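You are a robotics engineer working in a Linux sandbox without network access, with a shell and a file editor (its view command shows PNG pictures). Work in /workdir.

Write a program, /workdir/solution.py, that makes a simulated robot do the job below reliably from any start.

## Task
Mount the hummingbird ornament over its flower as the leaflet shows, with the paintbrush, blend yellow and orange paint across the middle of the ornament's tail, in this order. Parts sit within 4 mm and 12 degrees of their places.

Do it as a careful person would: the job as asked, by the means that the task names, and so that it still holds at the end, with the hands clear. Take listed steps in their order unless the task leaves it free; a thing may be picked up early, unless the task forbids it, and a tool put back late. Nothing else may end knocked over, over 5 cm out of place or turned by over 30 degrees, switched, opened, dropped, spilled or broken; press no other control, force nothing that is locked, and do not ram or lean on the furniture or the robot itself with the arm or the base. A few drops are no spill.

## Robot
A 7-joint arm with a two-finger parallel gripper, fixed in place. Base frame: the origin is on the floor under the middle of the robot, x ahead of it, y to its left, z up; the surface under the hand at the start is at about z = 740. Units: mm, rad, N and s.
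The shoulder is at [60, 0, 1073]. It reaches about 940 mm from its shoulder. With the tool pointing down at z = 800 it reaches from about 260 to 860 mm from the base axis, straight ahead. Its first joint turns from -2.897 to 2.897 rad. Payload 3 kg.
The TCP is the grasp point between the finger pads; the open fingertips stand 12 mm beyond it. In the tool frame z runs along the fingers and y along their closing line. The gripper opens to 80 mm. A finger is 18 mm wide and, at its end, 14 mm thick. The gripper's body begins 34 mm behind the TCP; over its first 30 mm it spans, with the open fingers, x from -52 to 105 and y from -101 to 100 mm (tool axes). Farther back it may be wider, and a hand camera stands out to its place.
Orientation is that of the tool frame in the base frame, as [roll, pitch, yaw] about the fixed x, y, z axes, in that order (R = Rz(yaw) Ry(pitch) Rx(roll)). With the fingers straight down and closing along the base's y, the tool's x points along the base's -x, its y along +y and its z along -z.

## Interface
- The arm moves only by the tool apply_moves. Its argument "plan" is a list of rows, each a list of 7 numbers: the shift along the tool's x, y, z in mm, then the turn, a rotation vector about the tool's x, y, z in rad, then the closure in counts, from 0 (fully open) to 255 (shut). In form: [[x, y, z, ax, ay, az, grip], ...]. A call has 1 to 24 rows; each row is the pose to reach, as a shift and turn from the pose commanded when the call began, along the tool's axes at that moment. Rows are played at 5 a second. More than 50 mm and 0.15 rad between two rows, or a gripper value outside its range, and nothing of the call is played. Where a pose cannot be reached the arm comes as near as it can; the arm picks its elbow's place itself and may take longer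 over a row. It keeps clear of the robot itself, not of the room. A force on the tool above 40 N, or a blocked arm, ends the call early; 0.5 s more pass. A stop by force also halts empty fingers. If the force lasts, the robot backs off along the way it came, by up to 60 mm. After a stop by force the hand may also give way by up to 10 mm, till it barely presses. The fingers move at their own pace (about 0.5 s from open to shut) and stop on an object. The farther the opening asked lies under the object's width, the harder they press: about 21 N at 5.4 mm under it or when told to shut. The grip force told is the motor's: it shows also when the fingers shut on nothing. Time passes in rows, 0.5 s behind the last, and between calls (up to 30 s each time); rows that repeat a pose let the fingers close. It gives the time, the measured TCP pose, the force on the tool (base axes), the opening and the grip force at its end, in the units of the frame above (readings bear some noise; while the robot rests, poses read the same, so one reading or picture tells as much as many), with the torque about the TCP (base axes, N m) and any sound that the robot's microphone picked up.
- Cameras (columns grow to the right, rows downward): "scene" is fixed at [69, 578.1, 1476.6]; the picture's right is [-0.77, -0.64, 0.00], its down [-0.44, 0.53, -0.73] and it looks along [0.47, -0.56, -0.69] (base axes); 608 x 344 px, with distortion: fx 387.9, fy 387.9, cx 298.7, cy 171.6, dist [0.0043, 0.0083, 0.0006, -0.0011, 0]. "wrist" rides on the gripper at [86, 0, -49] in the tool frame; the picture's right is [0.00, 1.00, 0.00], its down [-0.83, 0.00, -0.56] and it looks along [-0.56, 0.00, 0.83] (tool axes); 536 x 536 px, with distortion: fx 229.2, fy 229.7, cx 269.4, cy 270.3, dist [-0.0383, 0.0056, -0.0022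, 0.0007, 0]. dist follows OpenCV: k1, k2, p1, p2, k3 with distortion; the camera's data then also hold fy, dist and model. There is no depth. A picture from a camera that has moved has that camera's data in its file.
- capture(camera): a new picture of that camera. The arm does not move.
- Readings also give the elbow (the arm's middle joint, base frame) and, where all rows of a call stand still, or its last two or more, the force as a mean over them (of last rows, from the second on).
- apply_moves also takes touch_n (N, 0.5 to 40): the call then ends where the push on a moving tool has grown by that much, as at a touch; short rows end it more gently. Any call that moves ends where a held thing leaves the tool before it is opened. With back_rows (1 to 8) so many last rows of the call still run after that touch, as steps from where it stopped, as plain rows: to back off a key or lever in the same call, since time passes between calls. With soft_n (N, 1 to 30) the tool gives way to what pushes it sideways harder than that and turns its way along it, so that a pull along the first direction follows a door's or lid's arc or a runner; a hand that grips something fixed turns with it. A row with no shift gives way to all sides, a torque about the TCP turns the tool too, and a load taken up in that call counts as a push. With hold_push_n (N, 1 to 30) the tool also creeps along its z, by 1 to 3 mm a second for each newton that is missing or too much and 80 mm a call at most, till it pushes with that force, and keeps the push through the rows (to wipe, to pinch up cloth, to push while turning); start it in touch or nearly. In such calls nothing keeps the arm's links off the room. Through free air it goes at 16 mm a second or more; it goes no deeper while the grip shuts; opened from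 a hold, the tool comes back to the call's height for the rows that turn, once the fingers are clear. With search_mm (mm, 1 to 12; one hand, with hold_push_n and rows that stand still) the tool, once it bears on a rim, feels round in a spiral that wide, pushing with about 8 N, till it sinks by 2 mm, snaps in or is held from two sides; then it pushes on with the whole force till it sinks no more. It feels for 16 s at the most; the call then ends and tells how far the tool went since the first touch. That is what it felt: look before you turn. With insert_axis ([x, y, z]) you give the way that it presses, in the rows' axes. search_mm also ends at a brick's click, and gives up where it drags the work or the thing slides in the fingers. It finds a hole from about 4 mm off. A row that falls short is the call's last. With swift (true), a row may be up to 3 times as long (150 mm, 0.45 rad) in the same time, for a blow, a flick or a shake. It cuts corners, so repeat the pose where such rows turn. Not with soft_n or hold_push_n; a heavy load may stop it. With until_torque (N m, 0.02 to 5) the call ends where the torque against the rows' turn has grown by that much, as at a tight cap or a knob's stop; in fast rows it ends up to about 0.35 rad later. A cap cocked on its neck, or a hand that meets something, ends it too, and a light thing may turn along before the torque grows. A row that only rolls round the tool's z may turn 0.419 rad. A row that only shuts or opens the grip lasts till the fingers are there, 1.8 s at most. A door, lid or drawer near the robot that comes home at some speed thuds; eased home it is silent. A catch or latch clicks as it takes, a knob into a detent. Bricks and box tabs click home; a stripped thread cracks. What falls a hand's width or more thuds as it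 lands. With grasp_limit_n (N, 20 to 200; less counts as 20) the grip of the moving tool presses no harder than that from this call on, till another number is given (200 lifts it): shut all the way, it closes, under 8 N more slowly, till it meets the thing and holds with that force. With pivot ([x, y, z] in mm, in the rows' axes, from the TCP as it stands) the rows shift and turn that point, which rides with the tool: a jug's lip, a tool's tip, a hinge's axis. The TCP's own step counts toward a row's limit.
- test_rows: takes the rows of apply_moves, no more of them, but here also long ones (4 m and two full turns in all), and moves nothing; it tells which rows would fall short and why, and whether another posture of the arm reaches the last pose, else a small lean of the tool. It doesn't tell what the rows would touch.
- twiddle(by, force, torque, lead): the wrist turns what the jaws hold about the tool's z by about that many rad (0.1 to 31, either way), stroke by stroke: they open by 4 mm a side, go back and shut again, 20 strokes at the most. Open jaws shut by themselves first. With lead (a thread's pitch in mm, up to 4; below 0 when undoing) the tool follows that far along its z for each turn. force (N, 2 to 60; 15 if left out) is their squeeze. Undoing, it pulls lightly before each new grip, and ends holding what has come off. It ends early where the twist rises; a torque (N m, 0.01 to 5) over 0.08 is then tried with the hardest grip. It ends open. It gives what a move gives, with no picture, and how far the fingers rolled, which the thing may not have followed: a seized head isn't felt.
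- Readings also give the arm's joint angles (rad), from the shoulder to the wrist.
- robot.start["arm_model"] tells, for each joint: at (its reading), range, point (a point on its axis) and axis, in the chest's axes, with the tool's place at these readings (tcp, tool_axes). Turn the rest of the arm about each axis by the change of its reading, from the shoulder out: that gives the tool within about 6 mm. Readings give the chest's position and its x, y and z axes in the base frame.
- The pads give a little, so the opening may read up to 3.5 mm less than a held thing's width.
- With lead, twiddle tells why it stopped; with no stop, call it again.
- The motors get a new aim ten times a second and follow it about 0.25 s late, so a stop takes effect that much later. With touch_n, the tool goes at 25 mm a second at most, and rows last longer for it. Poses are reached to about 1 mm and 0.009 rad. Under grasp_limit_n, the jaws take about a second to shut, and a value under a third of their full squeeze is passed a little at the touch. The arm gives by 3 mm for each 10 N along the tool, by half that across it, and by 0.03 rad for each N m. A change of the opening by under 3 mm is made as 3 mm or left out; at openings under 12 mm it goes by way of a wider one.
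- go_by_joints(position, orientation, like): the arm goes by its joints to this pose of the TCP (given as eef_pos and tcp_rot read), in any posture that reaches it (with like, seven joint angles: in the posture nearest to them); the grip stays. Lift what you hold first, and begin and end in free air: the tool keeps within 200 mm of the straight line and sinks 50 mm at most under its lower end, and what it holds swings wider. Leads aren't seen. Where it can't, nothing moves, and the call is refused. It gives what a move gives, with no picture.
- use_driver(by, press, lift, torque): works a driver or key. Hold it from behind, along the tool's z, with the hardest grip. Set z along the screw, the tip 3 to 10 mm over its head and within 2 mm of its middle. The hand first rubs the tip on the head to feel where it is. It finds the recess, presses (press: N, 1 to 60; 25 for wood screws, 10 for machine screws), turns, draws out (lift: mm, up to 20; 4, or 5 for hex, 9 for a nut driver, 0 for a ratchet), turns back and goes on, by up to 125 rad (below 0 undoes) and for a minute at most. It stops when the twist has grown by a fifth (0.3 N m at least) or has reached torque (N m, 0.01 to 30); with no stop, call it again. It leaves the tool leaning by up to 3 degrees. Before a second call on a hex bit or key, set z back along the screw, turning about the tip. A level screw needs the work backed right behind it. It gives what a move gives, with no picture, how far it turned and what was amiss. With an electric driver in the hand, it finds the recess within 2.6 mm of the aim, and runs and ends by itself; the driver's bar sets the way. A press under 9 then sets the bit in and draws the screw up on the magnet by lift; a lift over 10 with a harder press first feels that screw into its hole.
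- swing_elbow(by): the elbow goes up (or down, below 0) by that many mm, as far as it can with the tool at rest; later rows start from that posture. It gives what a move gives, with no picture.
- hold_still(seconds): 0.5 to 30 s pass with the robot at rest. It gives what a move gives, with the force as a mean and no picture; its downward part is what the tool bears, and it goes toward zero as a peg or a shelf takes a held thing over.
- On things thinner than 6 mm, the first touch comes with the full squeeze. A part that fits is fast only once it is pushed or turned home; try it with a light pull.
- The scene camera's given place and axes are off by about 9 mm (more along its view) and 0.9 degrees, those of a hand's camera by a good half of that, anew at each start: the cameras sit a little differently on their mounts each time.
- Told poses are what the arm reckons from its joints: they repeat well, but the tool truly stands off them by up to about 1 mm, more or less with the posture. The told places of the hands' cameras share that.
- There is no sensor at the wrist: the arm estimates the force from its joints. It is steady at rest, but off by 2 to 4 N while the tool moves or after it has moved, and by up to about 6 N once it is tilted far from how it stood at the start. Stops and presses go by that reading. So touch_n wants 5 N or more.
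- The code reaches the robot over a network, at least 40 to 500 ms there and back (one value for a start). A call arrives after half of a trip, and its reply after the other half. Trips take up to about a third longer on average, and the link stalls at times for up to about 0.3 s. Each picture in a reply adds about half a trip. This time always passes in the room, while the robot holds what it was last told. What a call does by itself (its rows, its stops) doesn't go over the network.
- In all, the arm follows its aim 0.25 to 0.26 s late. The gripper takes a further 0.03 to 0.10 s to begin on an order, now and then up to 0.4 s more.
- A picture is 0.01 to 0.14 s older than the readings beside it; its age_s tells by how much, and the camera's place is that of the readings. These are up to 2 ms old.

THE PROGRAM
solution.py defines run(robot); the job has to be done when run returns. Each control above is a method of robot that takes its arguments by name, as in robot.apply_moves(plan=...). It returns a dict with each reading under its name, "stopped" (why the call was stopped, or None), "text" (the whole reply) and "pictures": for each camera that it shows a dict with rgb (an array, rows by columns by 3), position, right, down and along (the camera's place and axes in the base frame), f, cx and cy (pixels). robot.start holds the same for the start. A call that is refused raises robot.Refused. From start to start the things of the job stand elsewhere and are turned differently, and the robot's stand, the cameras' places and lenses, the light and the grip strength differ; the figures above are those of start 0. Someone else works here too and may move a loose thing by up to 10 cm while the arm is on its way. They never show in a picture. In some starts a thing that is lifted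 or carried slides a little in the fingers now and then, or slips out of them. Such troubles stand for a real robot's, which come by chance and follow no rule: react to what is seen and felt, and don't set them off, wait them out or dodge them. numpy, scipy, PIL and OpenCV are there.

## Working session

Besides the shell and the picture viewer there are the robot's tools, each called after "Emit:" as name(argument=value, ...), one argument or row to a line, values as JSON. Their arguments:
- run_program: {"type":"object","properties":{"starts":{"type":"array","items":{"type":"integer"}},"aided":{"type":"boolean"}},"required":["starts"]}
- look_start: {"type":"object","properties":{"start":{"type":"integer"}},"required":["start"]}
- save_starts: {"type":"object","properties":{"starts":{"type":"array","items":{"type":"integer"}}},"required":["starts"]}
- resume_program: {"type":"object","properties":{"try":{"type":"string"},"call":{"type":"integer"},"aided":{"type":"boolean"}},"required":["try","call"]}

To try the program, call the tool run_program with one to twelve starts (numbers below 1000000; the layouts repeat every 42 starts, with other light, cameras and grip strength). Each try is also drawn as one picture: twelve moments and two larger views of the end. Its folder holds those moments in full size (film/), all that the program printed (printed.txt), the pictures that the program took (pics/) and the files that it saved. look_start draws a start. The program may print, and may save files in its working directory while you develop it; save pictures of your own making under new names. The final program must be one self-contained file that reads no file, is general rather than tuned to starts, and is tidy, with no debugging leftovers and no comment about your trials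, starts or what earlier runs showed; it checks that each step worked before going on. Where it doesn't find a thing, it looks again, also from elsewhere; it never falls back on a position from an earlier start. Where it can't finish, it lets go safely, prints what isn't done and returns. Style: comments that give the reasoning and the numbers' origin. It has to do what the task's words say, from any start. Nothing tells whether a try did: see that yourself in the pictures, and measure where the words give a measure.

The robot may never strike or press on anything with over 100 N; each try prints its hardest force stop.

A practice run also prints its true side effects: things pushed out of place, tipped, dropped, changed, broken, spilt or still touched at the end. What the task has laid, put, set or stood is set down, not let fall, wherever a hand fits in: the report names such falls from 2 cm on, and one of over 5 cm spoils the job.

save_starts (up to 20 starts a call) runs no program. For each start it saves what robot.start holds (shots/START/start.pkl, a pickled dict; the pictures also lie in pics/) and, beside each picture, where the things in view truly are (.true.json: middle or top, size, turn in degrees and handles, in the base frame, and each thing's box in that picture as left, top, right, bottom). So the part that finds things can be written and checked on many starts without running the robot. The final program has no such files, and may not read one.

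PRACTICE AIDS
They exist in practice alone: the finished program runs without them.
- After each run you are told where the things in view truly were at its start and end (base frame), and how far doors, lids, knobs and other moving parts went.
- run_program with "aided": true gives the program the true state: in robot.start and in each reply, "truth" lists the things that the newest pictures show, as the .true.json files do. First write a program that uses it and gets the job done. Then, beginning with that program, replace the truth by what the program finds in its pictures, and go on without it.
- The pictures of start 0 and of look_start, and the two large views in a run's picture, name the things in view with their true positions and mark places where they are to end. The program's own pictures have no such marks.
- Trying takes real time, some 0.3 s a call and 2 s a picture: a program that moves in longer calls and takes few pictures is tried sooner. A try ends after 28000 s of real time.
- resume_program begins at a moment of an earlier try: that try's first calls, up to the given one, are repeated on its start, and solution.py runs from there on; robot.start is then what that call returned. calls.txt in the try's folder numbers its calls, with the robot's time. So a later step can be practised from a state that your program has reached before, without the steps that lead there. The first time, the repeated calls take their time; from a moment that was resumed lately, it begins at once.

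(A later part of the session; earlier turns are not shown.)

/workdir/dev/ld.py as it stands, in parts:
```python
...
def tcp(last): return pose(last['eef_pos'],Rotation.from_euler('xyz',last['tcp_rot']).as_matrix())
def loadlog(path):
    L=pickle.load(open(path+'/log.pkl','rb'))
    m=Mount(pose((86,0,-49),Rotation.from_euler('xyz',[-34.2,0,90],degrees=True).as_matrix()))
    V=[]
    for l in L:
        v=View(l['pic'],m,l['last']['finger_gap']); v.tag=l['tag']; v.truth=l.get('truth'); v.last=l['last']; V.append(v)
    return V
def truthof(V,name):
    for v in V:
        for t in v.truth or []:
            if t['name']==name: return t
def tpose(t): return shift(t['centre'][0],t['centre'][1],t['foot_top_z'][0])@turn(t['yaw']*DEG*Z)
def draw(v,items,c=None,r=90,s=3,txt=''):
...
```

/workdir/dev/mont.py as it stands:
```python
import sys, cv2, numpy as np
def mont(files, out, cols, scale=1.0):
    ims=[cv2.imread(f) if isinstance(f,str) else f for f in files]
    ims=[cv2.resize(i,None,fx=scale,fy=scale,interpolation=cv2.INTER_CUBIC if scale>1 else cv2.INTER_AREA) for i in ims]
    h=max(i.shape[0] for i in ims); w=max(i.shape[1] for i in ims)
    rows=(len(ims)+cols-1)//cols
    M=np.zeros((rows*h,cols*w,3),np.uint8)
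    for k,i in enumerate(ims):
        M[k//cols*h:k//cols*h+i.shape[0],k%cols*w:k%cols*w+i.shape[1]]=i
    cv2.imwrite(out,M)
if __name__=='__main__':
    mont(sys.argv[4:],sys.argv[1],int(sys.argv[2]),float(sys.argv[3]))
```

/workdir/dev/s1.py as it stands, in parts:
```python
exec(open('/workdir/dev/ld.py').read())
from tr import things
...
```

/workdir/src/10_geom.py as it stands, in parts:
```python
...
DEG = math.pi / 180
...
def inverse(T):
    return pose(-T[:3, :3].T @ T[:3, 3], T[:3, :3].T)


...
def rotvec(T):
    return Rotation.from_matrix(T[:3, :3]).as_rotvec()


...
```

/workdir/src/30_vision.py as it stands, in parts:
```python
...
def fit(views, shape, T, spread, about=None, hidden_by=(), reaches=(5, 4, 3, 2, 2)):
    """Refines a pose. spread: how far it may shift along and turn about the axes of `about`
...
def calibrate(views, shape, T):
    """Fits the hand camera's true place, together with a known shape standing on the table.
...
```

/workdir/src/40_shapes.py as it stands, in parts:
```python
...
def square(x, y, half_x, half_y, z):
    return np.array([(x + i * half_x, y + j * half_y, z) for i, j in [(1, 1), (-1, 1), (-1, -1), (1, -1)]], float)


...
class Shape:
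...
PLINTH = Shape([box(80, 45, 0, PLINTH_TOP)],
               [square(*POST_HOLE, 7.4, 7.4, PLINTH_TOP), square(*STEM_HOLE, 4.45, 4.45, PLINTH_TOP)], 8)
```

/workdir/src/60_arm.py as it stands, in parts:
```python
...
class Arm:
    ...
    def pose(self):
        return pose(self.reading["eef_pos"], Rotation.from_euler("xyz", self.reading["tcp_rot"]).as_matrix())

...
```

```bash
cd /workdir && ls runs/009_start3 runs/009_start3/pics | head -80; cat runs/009_start3/printed.txt; cat shots/0/pics/000_scene.true.json; cat dev/b2.py
```

```text
runs/009_start3:
calls.txt
film
film.png
log.pkl
pics
printed.txt
solution.py

runs/009_start3/pics:
000_scene.json
000_scene.png
000_wrist.json
000_wrist.png
002_wrist.json
002_wrist.png
004_wrist.json
004_wrist.png
007_wrist.json
007_wrist.png
009_wrist.json
009_wrist.png
012_wrist.json
012_wrist.png
014_wrist.json
014_wrist.png
017_wrist.json
017_wrist.png
020_wrist.json
020_wrist.png
022_wrist.json
022_wrist.png
026_wrist.json
026_wrist.png
029_wrist.json
029_wrist.png
031_wrist.json
031_wrist.png
034_wrist.json
034_wrist.png
036_wrist.json
036_wrist.png
040_wrist.json
040_wrist.png
044_wrist.json
044_wrist.png
046_wrist.json
046_wrist.png
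049_wrist.json
049_wrist.png
051_wrist.json
051_wrist.png
054_wrist.json
054_wrist.png
057_wrist.json
057_wrist.png
062_wrist.json
062_wrist.png
065_wrist.json
065_wrist.png
067_wrist.json
067_wrist.png
070_wrist.json
070_wrist.png
072_wrist.json
072_wrist.png
074_wrist.json
074_wrist.png
10 12
[-0.29  0.59  0.08  1.83 -0.04  1.07  0.03]
{"time_s": 0.0, "things": [{"name": "slate plinth", "centre": [620.0, 14.0, 750.0], "size": [160.0, 90.0, 20.0], "yaw": -92.0, "tilt": 0, "foot_top_z": [740.0, 760.0], "box": [239, 150, 303, 198]}, {"name": "oak post", "centre": [649.0, 235.0, 789.0], "size": [14.0, 14.0, 90.0], "yaw": -70.0, "tilt": 0, "foot_top_z": [744.0, 834.0], "box": [193, 188, 206, 215]}, {"name": "flower stem", "centre": [666.0, 188.0, 778.0], "size": [8.0, 8.0, 68.0], "yaw": -70.0, "tilt": 0, "foot_top_z": [744.0, 812.0], "box": [207, 181, 214, 199]}, {"name": "clay leaf", "centre": [510.0, 130.0, 746.0], "size": [58.0, 29.0, 13.0], "yaw": 104.0, "tilt": 0, "foot_top_z": [740.0, 753.0], "box": [267, 207, 281, 226]}, {"name": "clay leaf", "centre": [369.0, 218.0, 746.0], "size": [58.0, 29.0, 13.0], "yaw": -167.0, "tilt": 0, "foot_top_z": [740.0, 753.0], "box": [281, 264, 305, 280]}, {"name": "clay flower", "centre": [505.0, 429.0, 755.0], "size": [43.0, 43.0, 30.0], "yaw": 115.0, "tilt": 0, "foot_top_z": [740.0, 770.0], "box": [162, 289, 185, 311]}, {"name": "hummingbird ornament", "centre": [388.0, 13.0, 758.0], "size": [97.0, 93.0, 66.0], "yaw": 173.0, "tilt": 51, "foot_top_z": [685.0, 830.0], "box": [327, 194, 354, 229]}, {"name": "paintbrush", "centre": [610.0, -210.0, 753.0], "size": [179.0, 10.0, 10.0], "yaw": -146.0, "tilt": 2, "foot_top_z": [747.0, 760.0], "box": [294, 133, 352, 138]}, {"name": "paint dish", "centre": [588.0, -168.0, 745.0], "size": [126.0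, 126.0, 9.0], "yaw": 4.0, "tilt": 0, "foot_top_z": [740.0, 749.0], "box": [300, 133, 341, 161]}, {"name": "brush rest", "centre": [570.0, -280.0, 750.0], "size": [90.0, 40.0, 20.0], "yaw": 0.0, "tilt": 0, "foot_top_z": [740.0, 760.0], "box": [331, 120, 362, 141]}]}exec(open('/workdir/dev/b1.py').read().split("if __name__")[0])
V17,t17=load('008_start17'); V20,t20=load('008_start20'); V0,t0=load('006_start0'); V0=V0[:7]
def boxframe(t,pit,rol): return shift(*t['centre'])@turn(t['yaw']*DEG*Z)@turn(pit*DEG*Y)@turn(rol*DEG*X)@shift(z=-33)
Ts=[boxframe(t17,0,0),boxframe(t20,27,-45),boxframe(t0,27,-45)]; G=[V17,V20,V0]
A=np.zeros((3,3));b=np.zeros(3)
for i,(x,y) in {15:(56,256),16:(164,319),17:(251,260),18:(283,236),13:(23,289),9:(33,123)}.items():
    v=V17[i-8]; d=v.rays([[346.5-(x+.5)/2.1,347.5-(y+.5)/2.1]])[0]; M=np.eye(3)-np.outer(d,d); A+=M; b+=M@v.camera[:3,3]
tip=apply(inverse(Ts[0]),np.linalg.solve(A,b)); print('beak',tip)
S=dict(body=[(-6,-1,26,11),(3,-1,27,10),(-20,-1,30,6.5)],head=[(14,-1.5,29,8),(6,-1,28,9),(26,-3,27,1.5)],beak=[(26,-3,27,1.),(*tip,0.7)],
 right=[(4,-7,33,1.6),(8,-15,40,1.6),(9,-25,48,1.6),(10,-45,64.5,0.8),(-3,-40,61,1.6),(-12,-33,55,1.6),(-16,-18,44,1.6),(-13,-6,34,1.6)],
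 left=[(4,6,33,1.6),(8,15,39,1.6),(9,25,46,1.6),(10,46,60,0.8),(-3,41,56,1.6),(-12,33,51,1.6),(-16,18,41,1.6),(-13,6,34,1.6)],
 fan=[(-23,3,32,3),(-23,-5,32,3),(-33,8,37,1.5),(-33,-11,37,1.5),(-40,3,38,1.5),(-40,-7,38,1.5)],tip=[(-38,-1,37,2.5),(-47.5,0,39,1)])
names=list(S); cnt=[len(S[n]) for n in names]; x0=np.r_[np.concatenate([np.ravel(S[n]) for n in names]),-7.5,-1,2.5,0]
UB=balls((0,0,0,1)); NP=len(x0)
def maps():
    out=[];k=0
    for c in cnt:
        M=np.zeros((c*90,3,NP))
        for j in range(c):
            M[j*90:j*90+90,:,k:k+3]=np.eye(3); M[j*90:j*90+90,:,k+3]=UB; k+=4
        out.append(M)
    M=np.zeros((8,3,NP+1)); q=box(1,1,0,1); M[:,0,k]=1; M[:,1,k+1]=1; M[:,:2,k+2]=q[:,:2]; M[:4,2,k+3]=1; M[4:,2,NP]=18
    return [np.concatenate([m,np.zeros(m.shape[:2]+(1,))],2) for m in out]+[M]
MS=maps()
def shp(x): return Shape([m@np.r_[x,1] for m in MS])
def contour(v,T,x):
    rims=[rim(v.project(apply(T,m@np.r_[x,1])),m.reshape(len(m),-1),1.5) for m in MS]
    own=np.concatenate([np.full(len(r[0]),k) for k,r in enumerate(rims)]); M=np.vstack([r[0] for r in rims]).reshape(-1,3,NP+1); N=np.vstack([r[1] for r in rims])
    px=v.project(apply(T,M@np.r_[x,1])); o=px+1.5*N; keep=sample(v.unhidden(),px)>0.99
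    for k,(_,_,(s,f)) in enumerate(rims): keep&=(own==k)|((o@s.T-f).max(1)>0)
    return M[keep],N[keep],px[keep]
x=x0.copy(); allv=[(v,g) for g in range(3) for v in G[g]]
for g in range(3): Ts[g],s=fit(G[g],shp(x),Ts[g],(2,2,2,.05,.05,.05) if g else (1,1,1,.005,.005,.005),reaches=(8,6,5,4)); print(s)
E=[np.eye(4) for _ in allv]
for it,reach in enumerate((6,5,5,4,4,3,3,3,2,2,2,2,2,2,1.5,1.5)):
    n=NP+18+6*len(allv); H=np.zeros((n,n)); gr=np.zeros(n); R=[]
    for k,(v,g) in enumerate(allv):
        T=Ts[g]@E[k]; M,N,px=contour(v,T,x); off,ok=find_edges(v,px,N,reach); M,N,px,off=M[ok],N[ok],px[ok],off[ok]
        P=M@np.r_[x,1]; J3=np.stack([((v.project(apply(T,P+1e-3*e))-px)*N).sum(1)/1e-3 for e in np.eye(3)],1)
        J=np.zeros((len(P),n)); J[:,:NP]=np.einsum('ni,nij->nj',J3,M[:,:,:NP]); Jp=np.c_[J3,np.cross(P-[0,0,30],J3)]
        J[:,NP+6*g:NP+6*g+6]=Jp; J[:,NP+18+6*k:NP+24+6*k]=Jp
        w=1/(1+(off/(0.25*reach))**2); H+=(J.T*w)@J; gr+=(J.T*w)@off; R.append(off)
    pr=np.r_[np.full(NP,1/3.**2),[1,1,1,1e5,1e5,1e5],np.full(12,0.01),np.tile([25,25,25,1e6,1e6,1e6],len(allv))]
    cur=np.r_[x-x0,np.zeros(18),np.concatenate([np.r_[e[:3,3],rotvec(e)] for e in E])]
    d=np.linalg.solve(H+np.diag(pr)+np.diag(np.r_[np.full(NP,3.),np.zeros(n-NP)]),gr-pr*cur); x+=d[:NP]
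    x[3:NP-4:4]=np.maximum(x[3:NP-4:4],0.4)
    C=shift(z=30)
    for g in range(3): Ts[g]=Ts[g]@C@twist(d[NP+6*g:])@inverse(C)
    for k in range(len(allv)): E[k]=E[k]@C@twist(d[NP+18+6*k:])@inverse(C)
    R=np.concatenate(R); print(reach,round(np.median(abs(R)),2),round((abs(R)<1).mean(),2),end=' | ')
print(); k=0; o=np.r_[x[-4:-2],x[-1],0]
for nme,c in zip(names,cnt): print(nme,[tuple(np.round(r-o,1).tolist()) for r in x[k:k+4*c].reshape(-1,4)]); k+=4*c
print('peg',x[-4:]); sh=shp(x); print(sh.corners.min(0),sh.corners.max(0))
for T in Ts: print((T@shift(*o[:3]))[:3,3],Rotation.from_matrix(T[:3,:3]).as_euler('xyz',degrees=True),apply(T,sh.corners)[:,2].min())
pickle.dump((x,Ts),open('dev/birdfit.pkl','wb'))
mont([draw(allv[k][0],[(sh,Ts[allv[k][1]]@E[k])],r=85,s=2.8) for k in (1,2,4,10,12,13,14,24)],'dev/a.png',4,1)
```

View /workdir/start0/pics/000_scene.png

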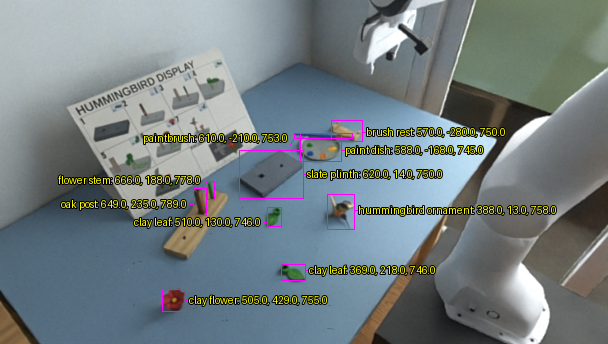

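```bash
cd /workdir && cat > dev/v1.py <<'E'
exec(open('/workdir/dev/ld.py').read())
V=loadlog('runs/'+sys.argv[1])
tags=sys.argv[2].split(',')
ims=[]
for k,v in enumerate(V):
    if v.tag in tags:
        im=np.ascontiguousarray(v.rgb[::-1,::-1,::-1]); cv2.putText(im,f'{k} {v.tag}',(4,16),0,0.6,(0,0,255),1,cv2.LINE_AA); ims.append(im)
mont(ims,'dev/a.png',int(sys.argv[3]),float(sys.argv[4]))
E
python3 dev/v1.py 009_start3 survey 4 0.8
```

```text
(no output)
```

View /workdir/dev/a.png

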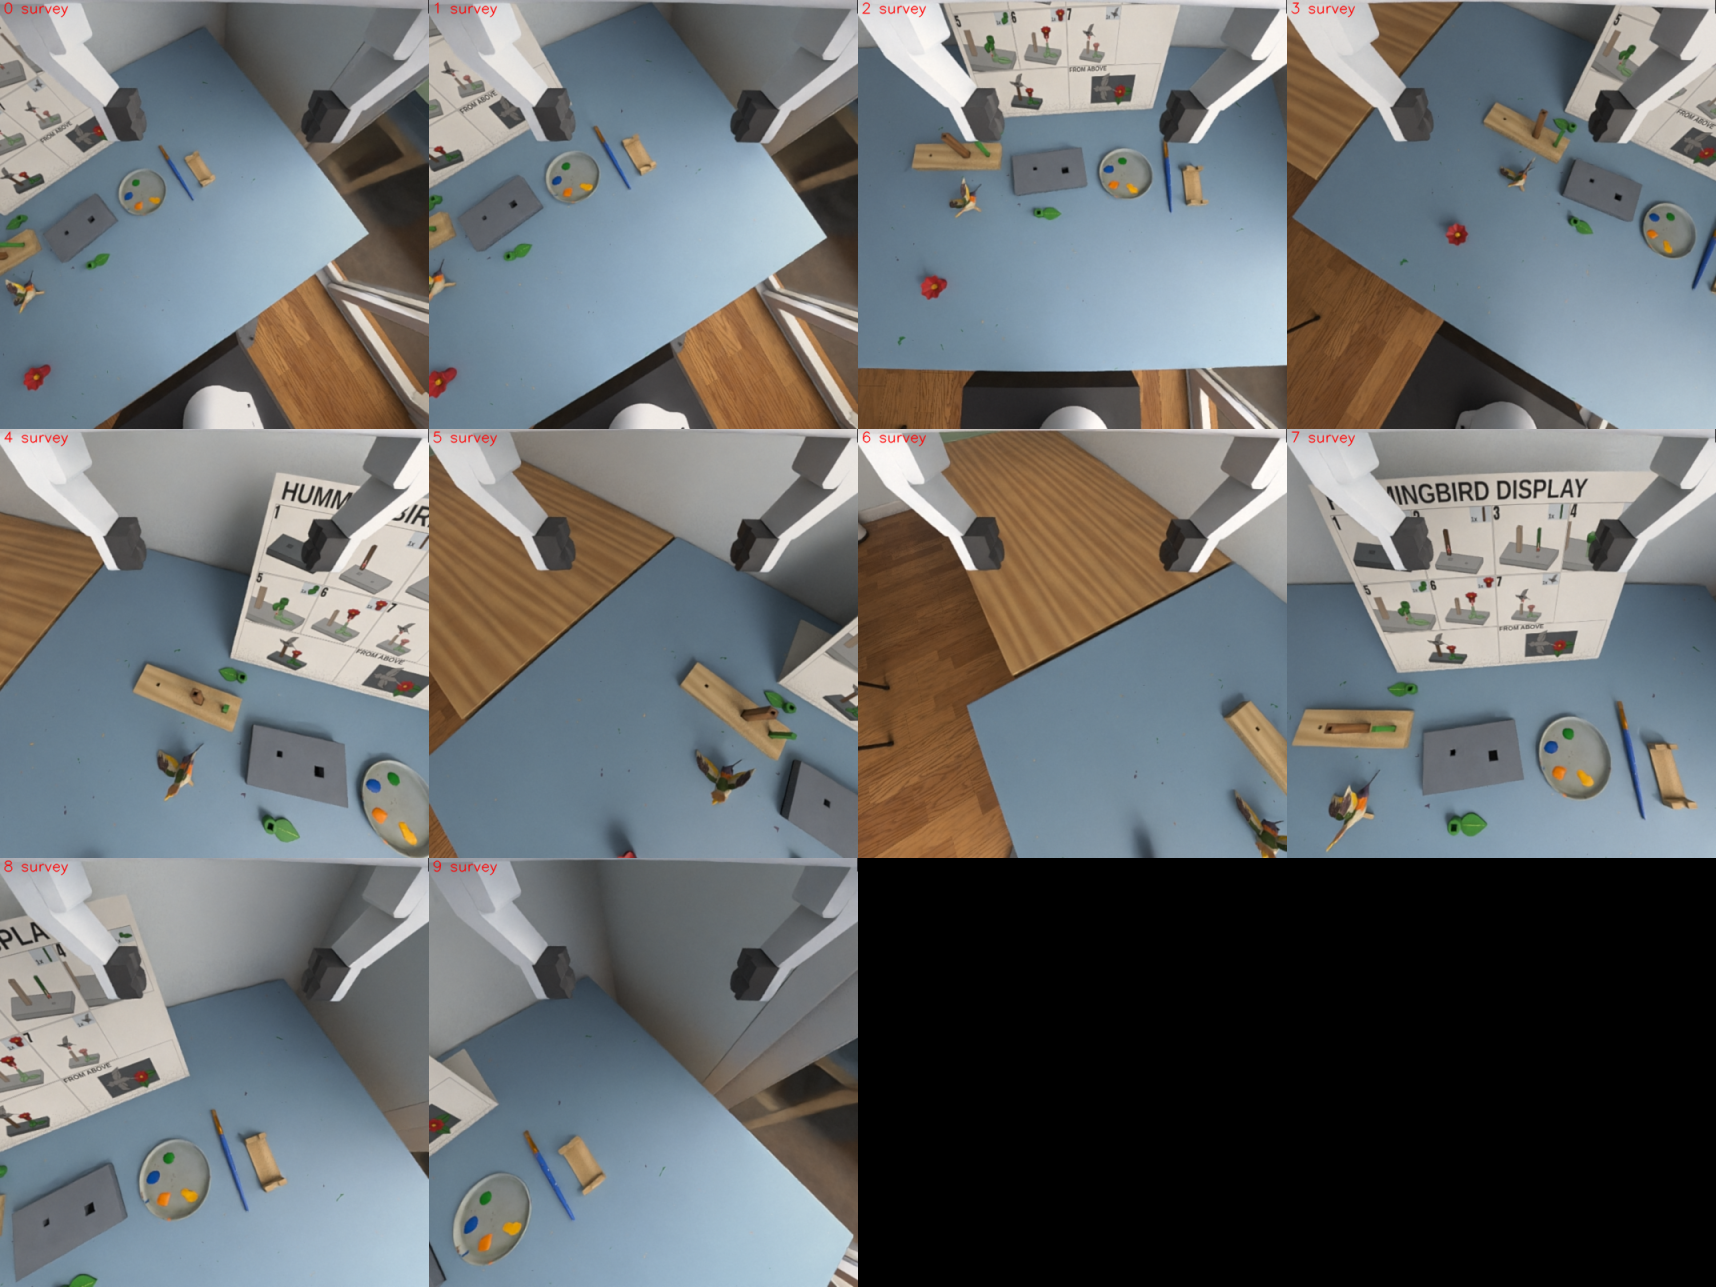

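```bash
cd /workdir && cat > dev/v2.py <<'E'
exec(open('/workdir/dev/ld.py').read())
ims=[]
tags=sys.argv[2].split(','); r=int(sys.argv[5])
for run in sys.argv[1].split(','):
  V=loadlog('runs/'+run)
  for k,v in enumerate(V):
    if v.tag in tags:
        im=np.ascontiguousarray(v.rgb[::-1,::-1,::-1][268-r:268+r,268-r:268+r]); im=cv2.resize(im,None,fx=float(sys.argv[4]),fy=float(sys.argv[4]),interpolation=cv2.INTER_CUBIC); cv2.putText(im,f'{k} {v.tag}',(4,16),0,0.6,(0,0,255),1,cv2.LINE_AA); ims.append(im)
mont(ims,'dev/a.png',int(sys.argv[3]),1)
E
python3 dev/v2.py 009_start3,009_start13,009_start24 leaf,flower,post 6 1.8 80
```

```text
(no output)
```

View /workdir/dev/a.png

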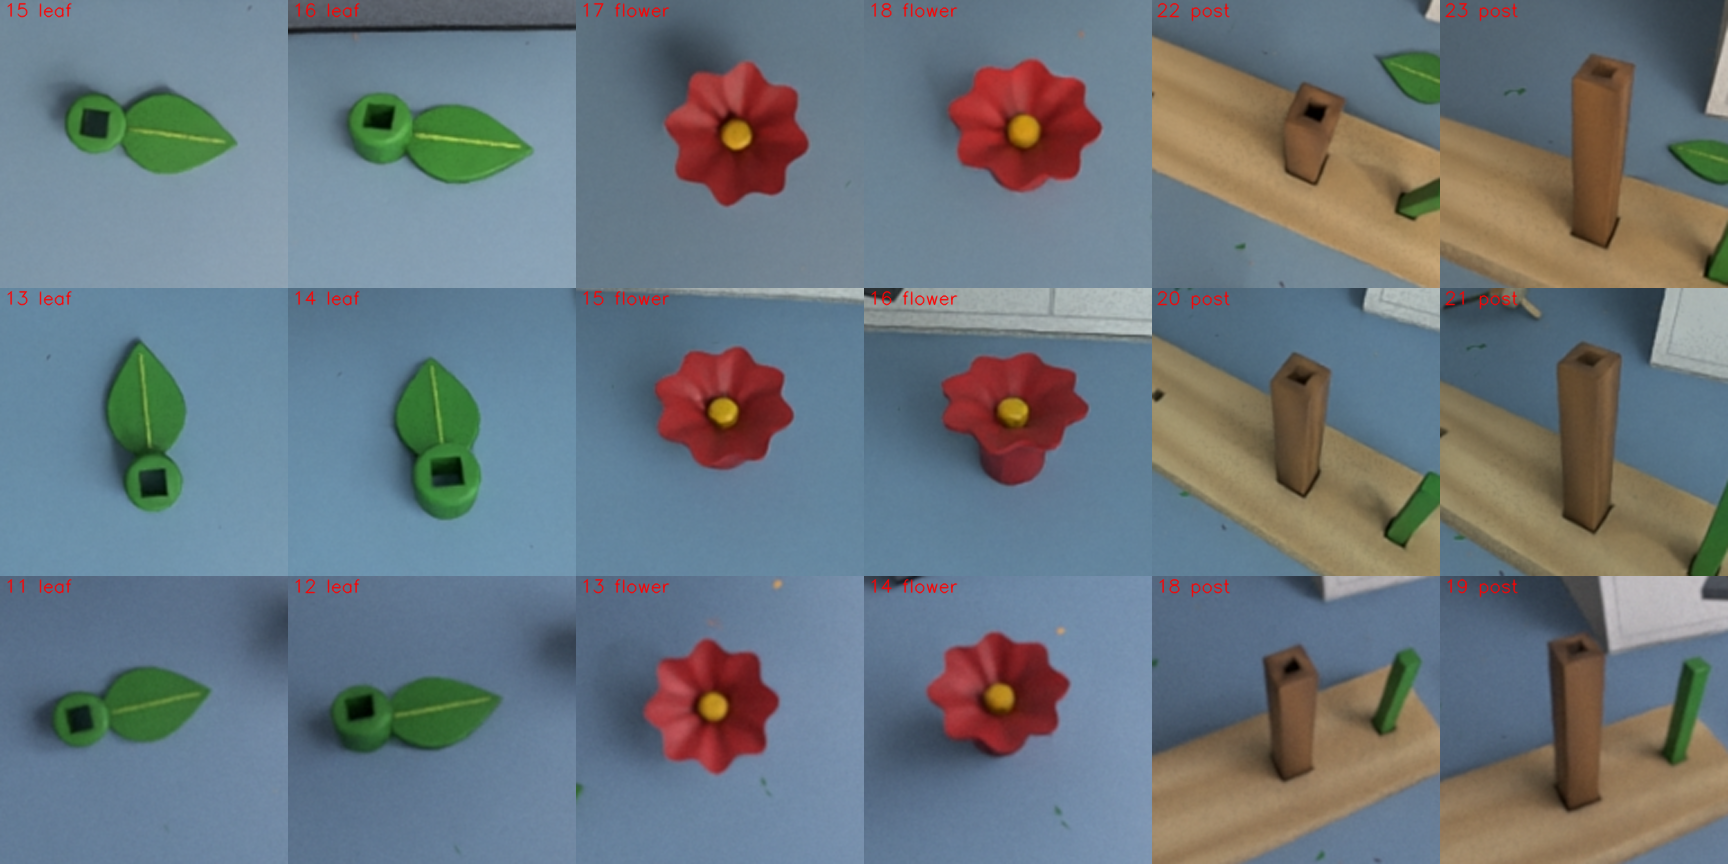

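```bash
cd /workdir && python3 dev/v2.py 009_start3,009_start13,009_start24 bird,brush,dish 6 1.0 150
```

```text
(no output)
```

View /workdir/dev/a.png

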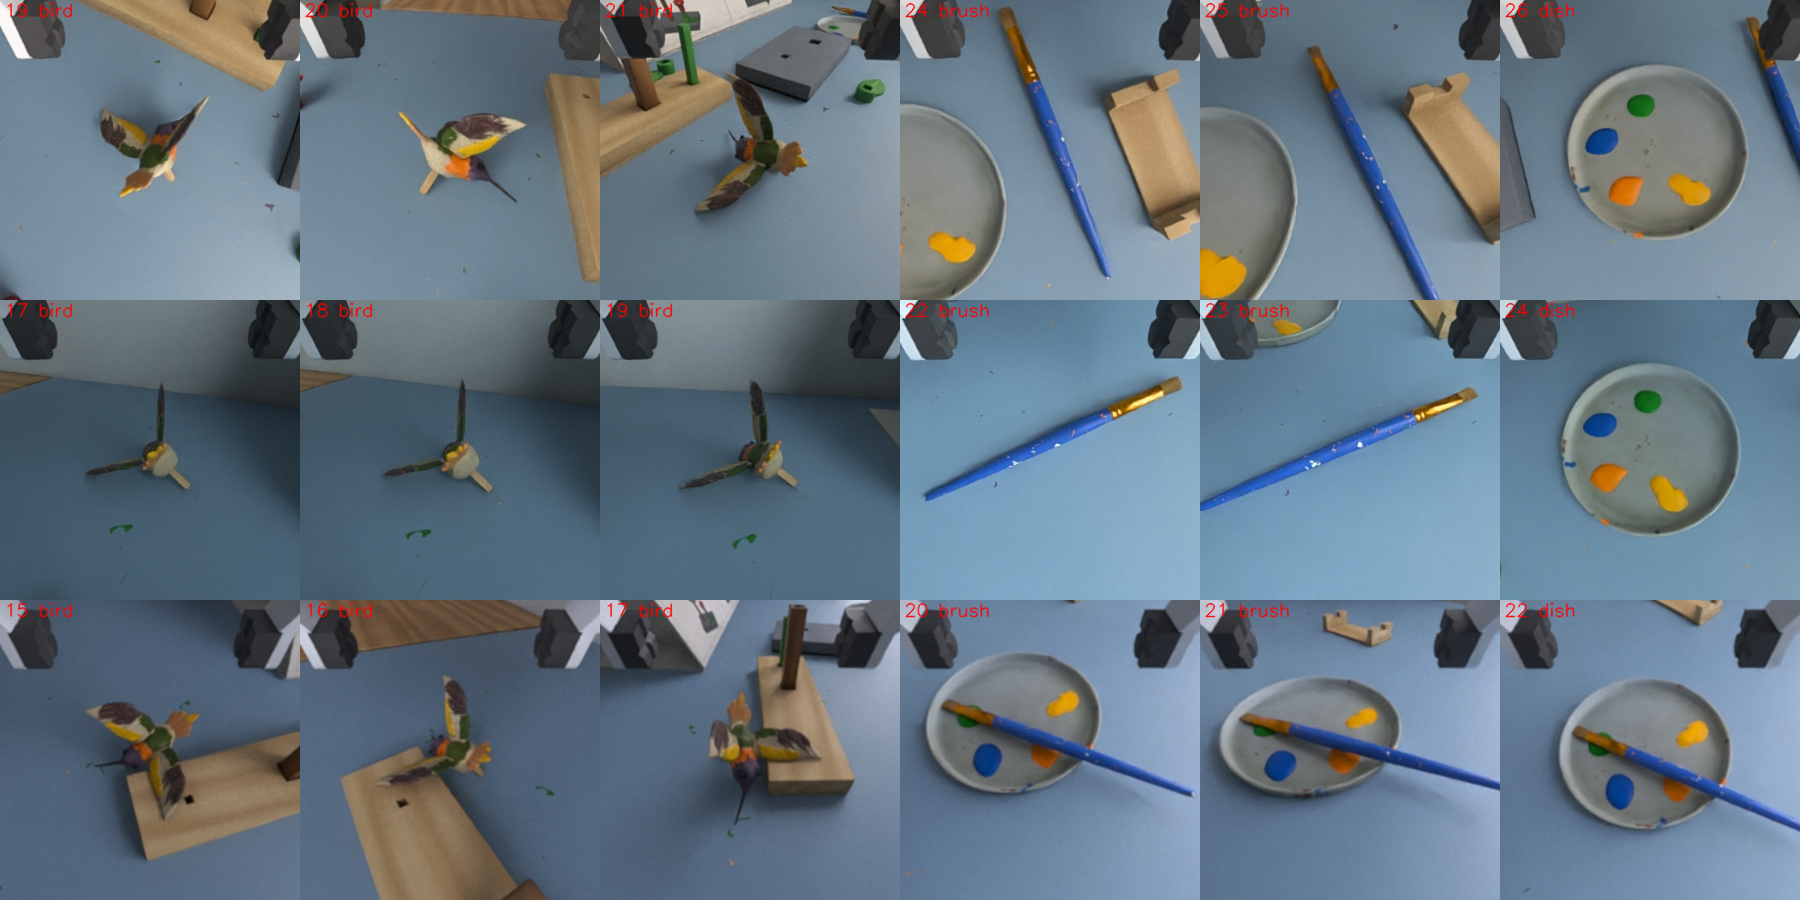

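```bash
cd /workdir && cat > dev/c3.py <<'E'
exec(open('/workdir/dev/ld.py').read())
PL2=Shape(PLINTH.pieces,list(PLINTH.marks)+[square(0,0,80,45,20)],8)
out={}
for run in ('009_start3','009_start13','009_start24'):
    V=loadlog('runs/'+run); m=V[0].mount
    S=np.array([inverse(tcp(v.last))@v.told for v in V]); m.told=pose(S[:,:3,3].mean(0),Rotation.from_matrix(S[:,:3,:3]).mean().as_matrix())
    P=[v for v in V if v.tag=='plinth']; T0=tpose(truthof(V,'slate plinth'))
    T,s=calibrate(P,PL2,T0); m.calibrated=True
    print(run,s,m.error[:3,3],rotvec(m.error)/DEG,(inverse(T0)@T)[:3,3],rotvec(inverse(T0)@T)/DEG)
    for v in P:
        Tk,sk=fit([v],PL2,T,(2,2,0,0,0,.05),reaches=(3,2,2)); print('   ',sk,(inverse(T)@Tk)[:3,3],rotvec(inverse(T)@Tk)/DEG)
    out[run]=(m.told,m.error)
    ims=[draw(v,[(PL2,T)],r=150,s=1.2) for v in P]
    out[run+'im']=ims
mont(sum([out[r+'im'] for r in ('009_start3','009_start13','009_start24')],[]),'dev/a.png',5,1)
pickle.dump({k:v for k,v in out.items() if not k.endswith('im')},open('dev/cal3.pkl','wb'))
E
python3 dev/c3.py
```

```text
009_start3 0.9450530342549122 [ 6.06 -0.86  7.41] [ 0.39 -0.16  0.07] [-0.63 -0.01 -0.09] [ 0.   0.  -0.3]
    0.9788679245283018 [-0.03  0.04  0.  ] [0.   0.   0.02]
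    0.9788783685360525 [-0.15 -0.14  0.  ] [0.   0.   0.05]
    0.8594224924012158 [ 0.21 -0.04  0.  ] [0.   0.   0.06]
    0.9530551415797317 [-0.03 -0.1   0.  ] [ 0.    0.   -0.02]
    0.9591527987897126 [-0.08 -0.08  0.  ] [ 0.    0.   -0.07]
009_start13 0.9538801906058543 [ 1.59 -1.24  5.4 ] [ 0.63  0.23 -0.03] [-0.83 -0.26  0.04] [0.  0.  0.5]
    0.8666666666666667 [-0.11  0.37  0.  ] [ 0.    0.   -0.01]
    0.9425373134328359 [ 0.04 -0.12  0.  ] [ 0.    0.   -0.06]
    0.9701606732976281 [-0.07  0.27  0.  ] [0.   0.   0.05]
    0.979529946929492 [-0.11  0.11  0.  ] [ 0.    0.   -0.01]
    0.884310618066561 [0.13 0.2  0.  ] [0. 0. 0.]
009_start24 0.9099983082388766 [-1.63 -1.59 -1.01] [ 0.23  0.35 -1.38] [ 0.67  0.12 -0.54] [0.   0.   1.98]
    0.936768149882904 [ 0.45 -0.15  0.  ] [ 0.    0.   -0.05]
    0.9871987951807228 [ 0.59 -0.19  0.  ] [ 0.    0.   -0.04]
    0.6495098039215687 [-0.98 -0.26  0.  ] [ 0.    0.   -0.07]
    0.9232 [0.23 0.1  0.  ] [ 0.  0. -0.]
    0.9688995215311005 [ 0.23 -0.16  0.  ] [0.   0.   0.07]
```

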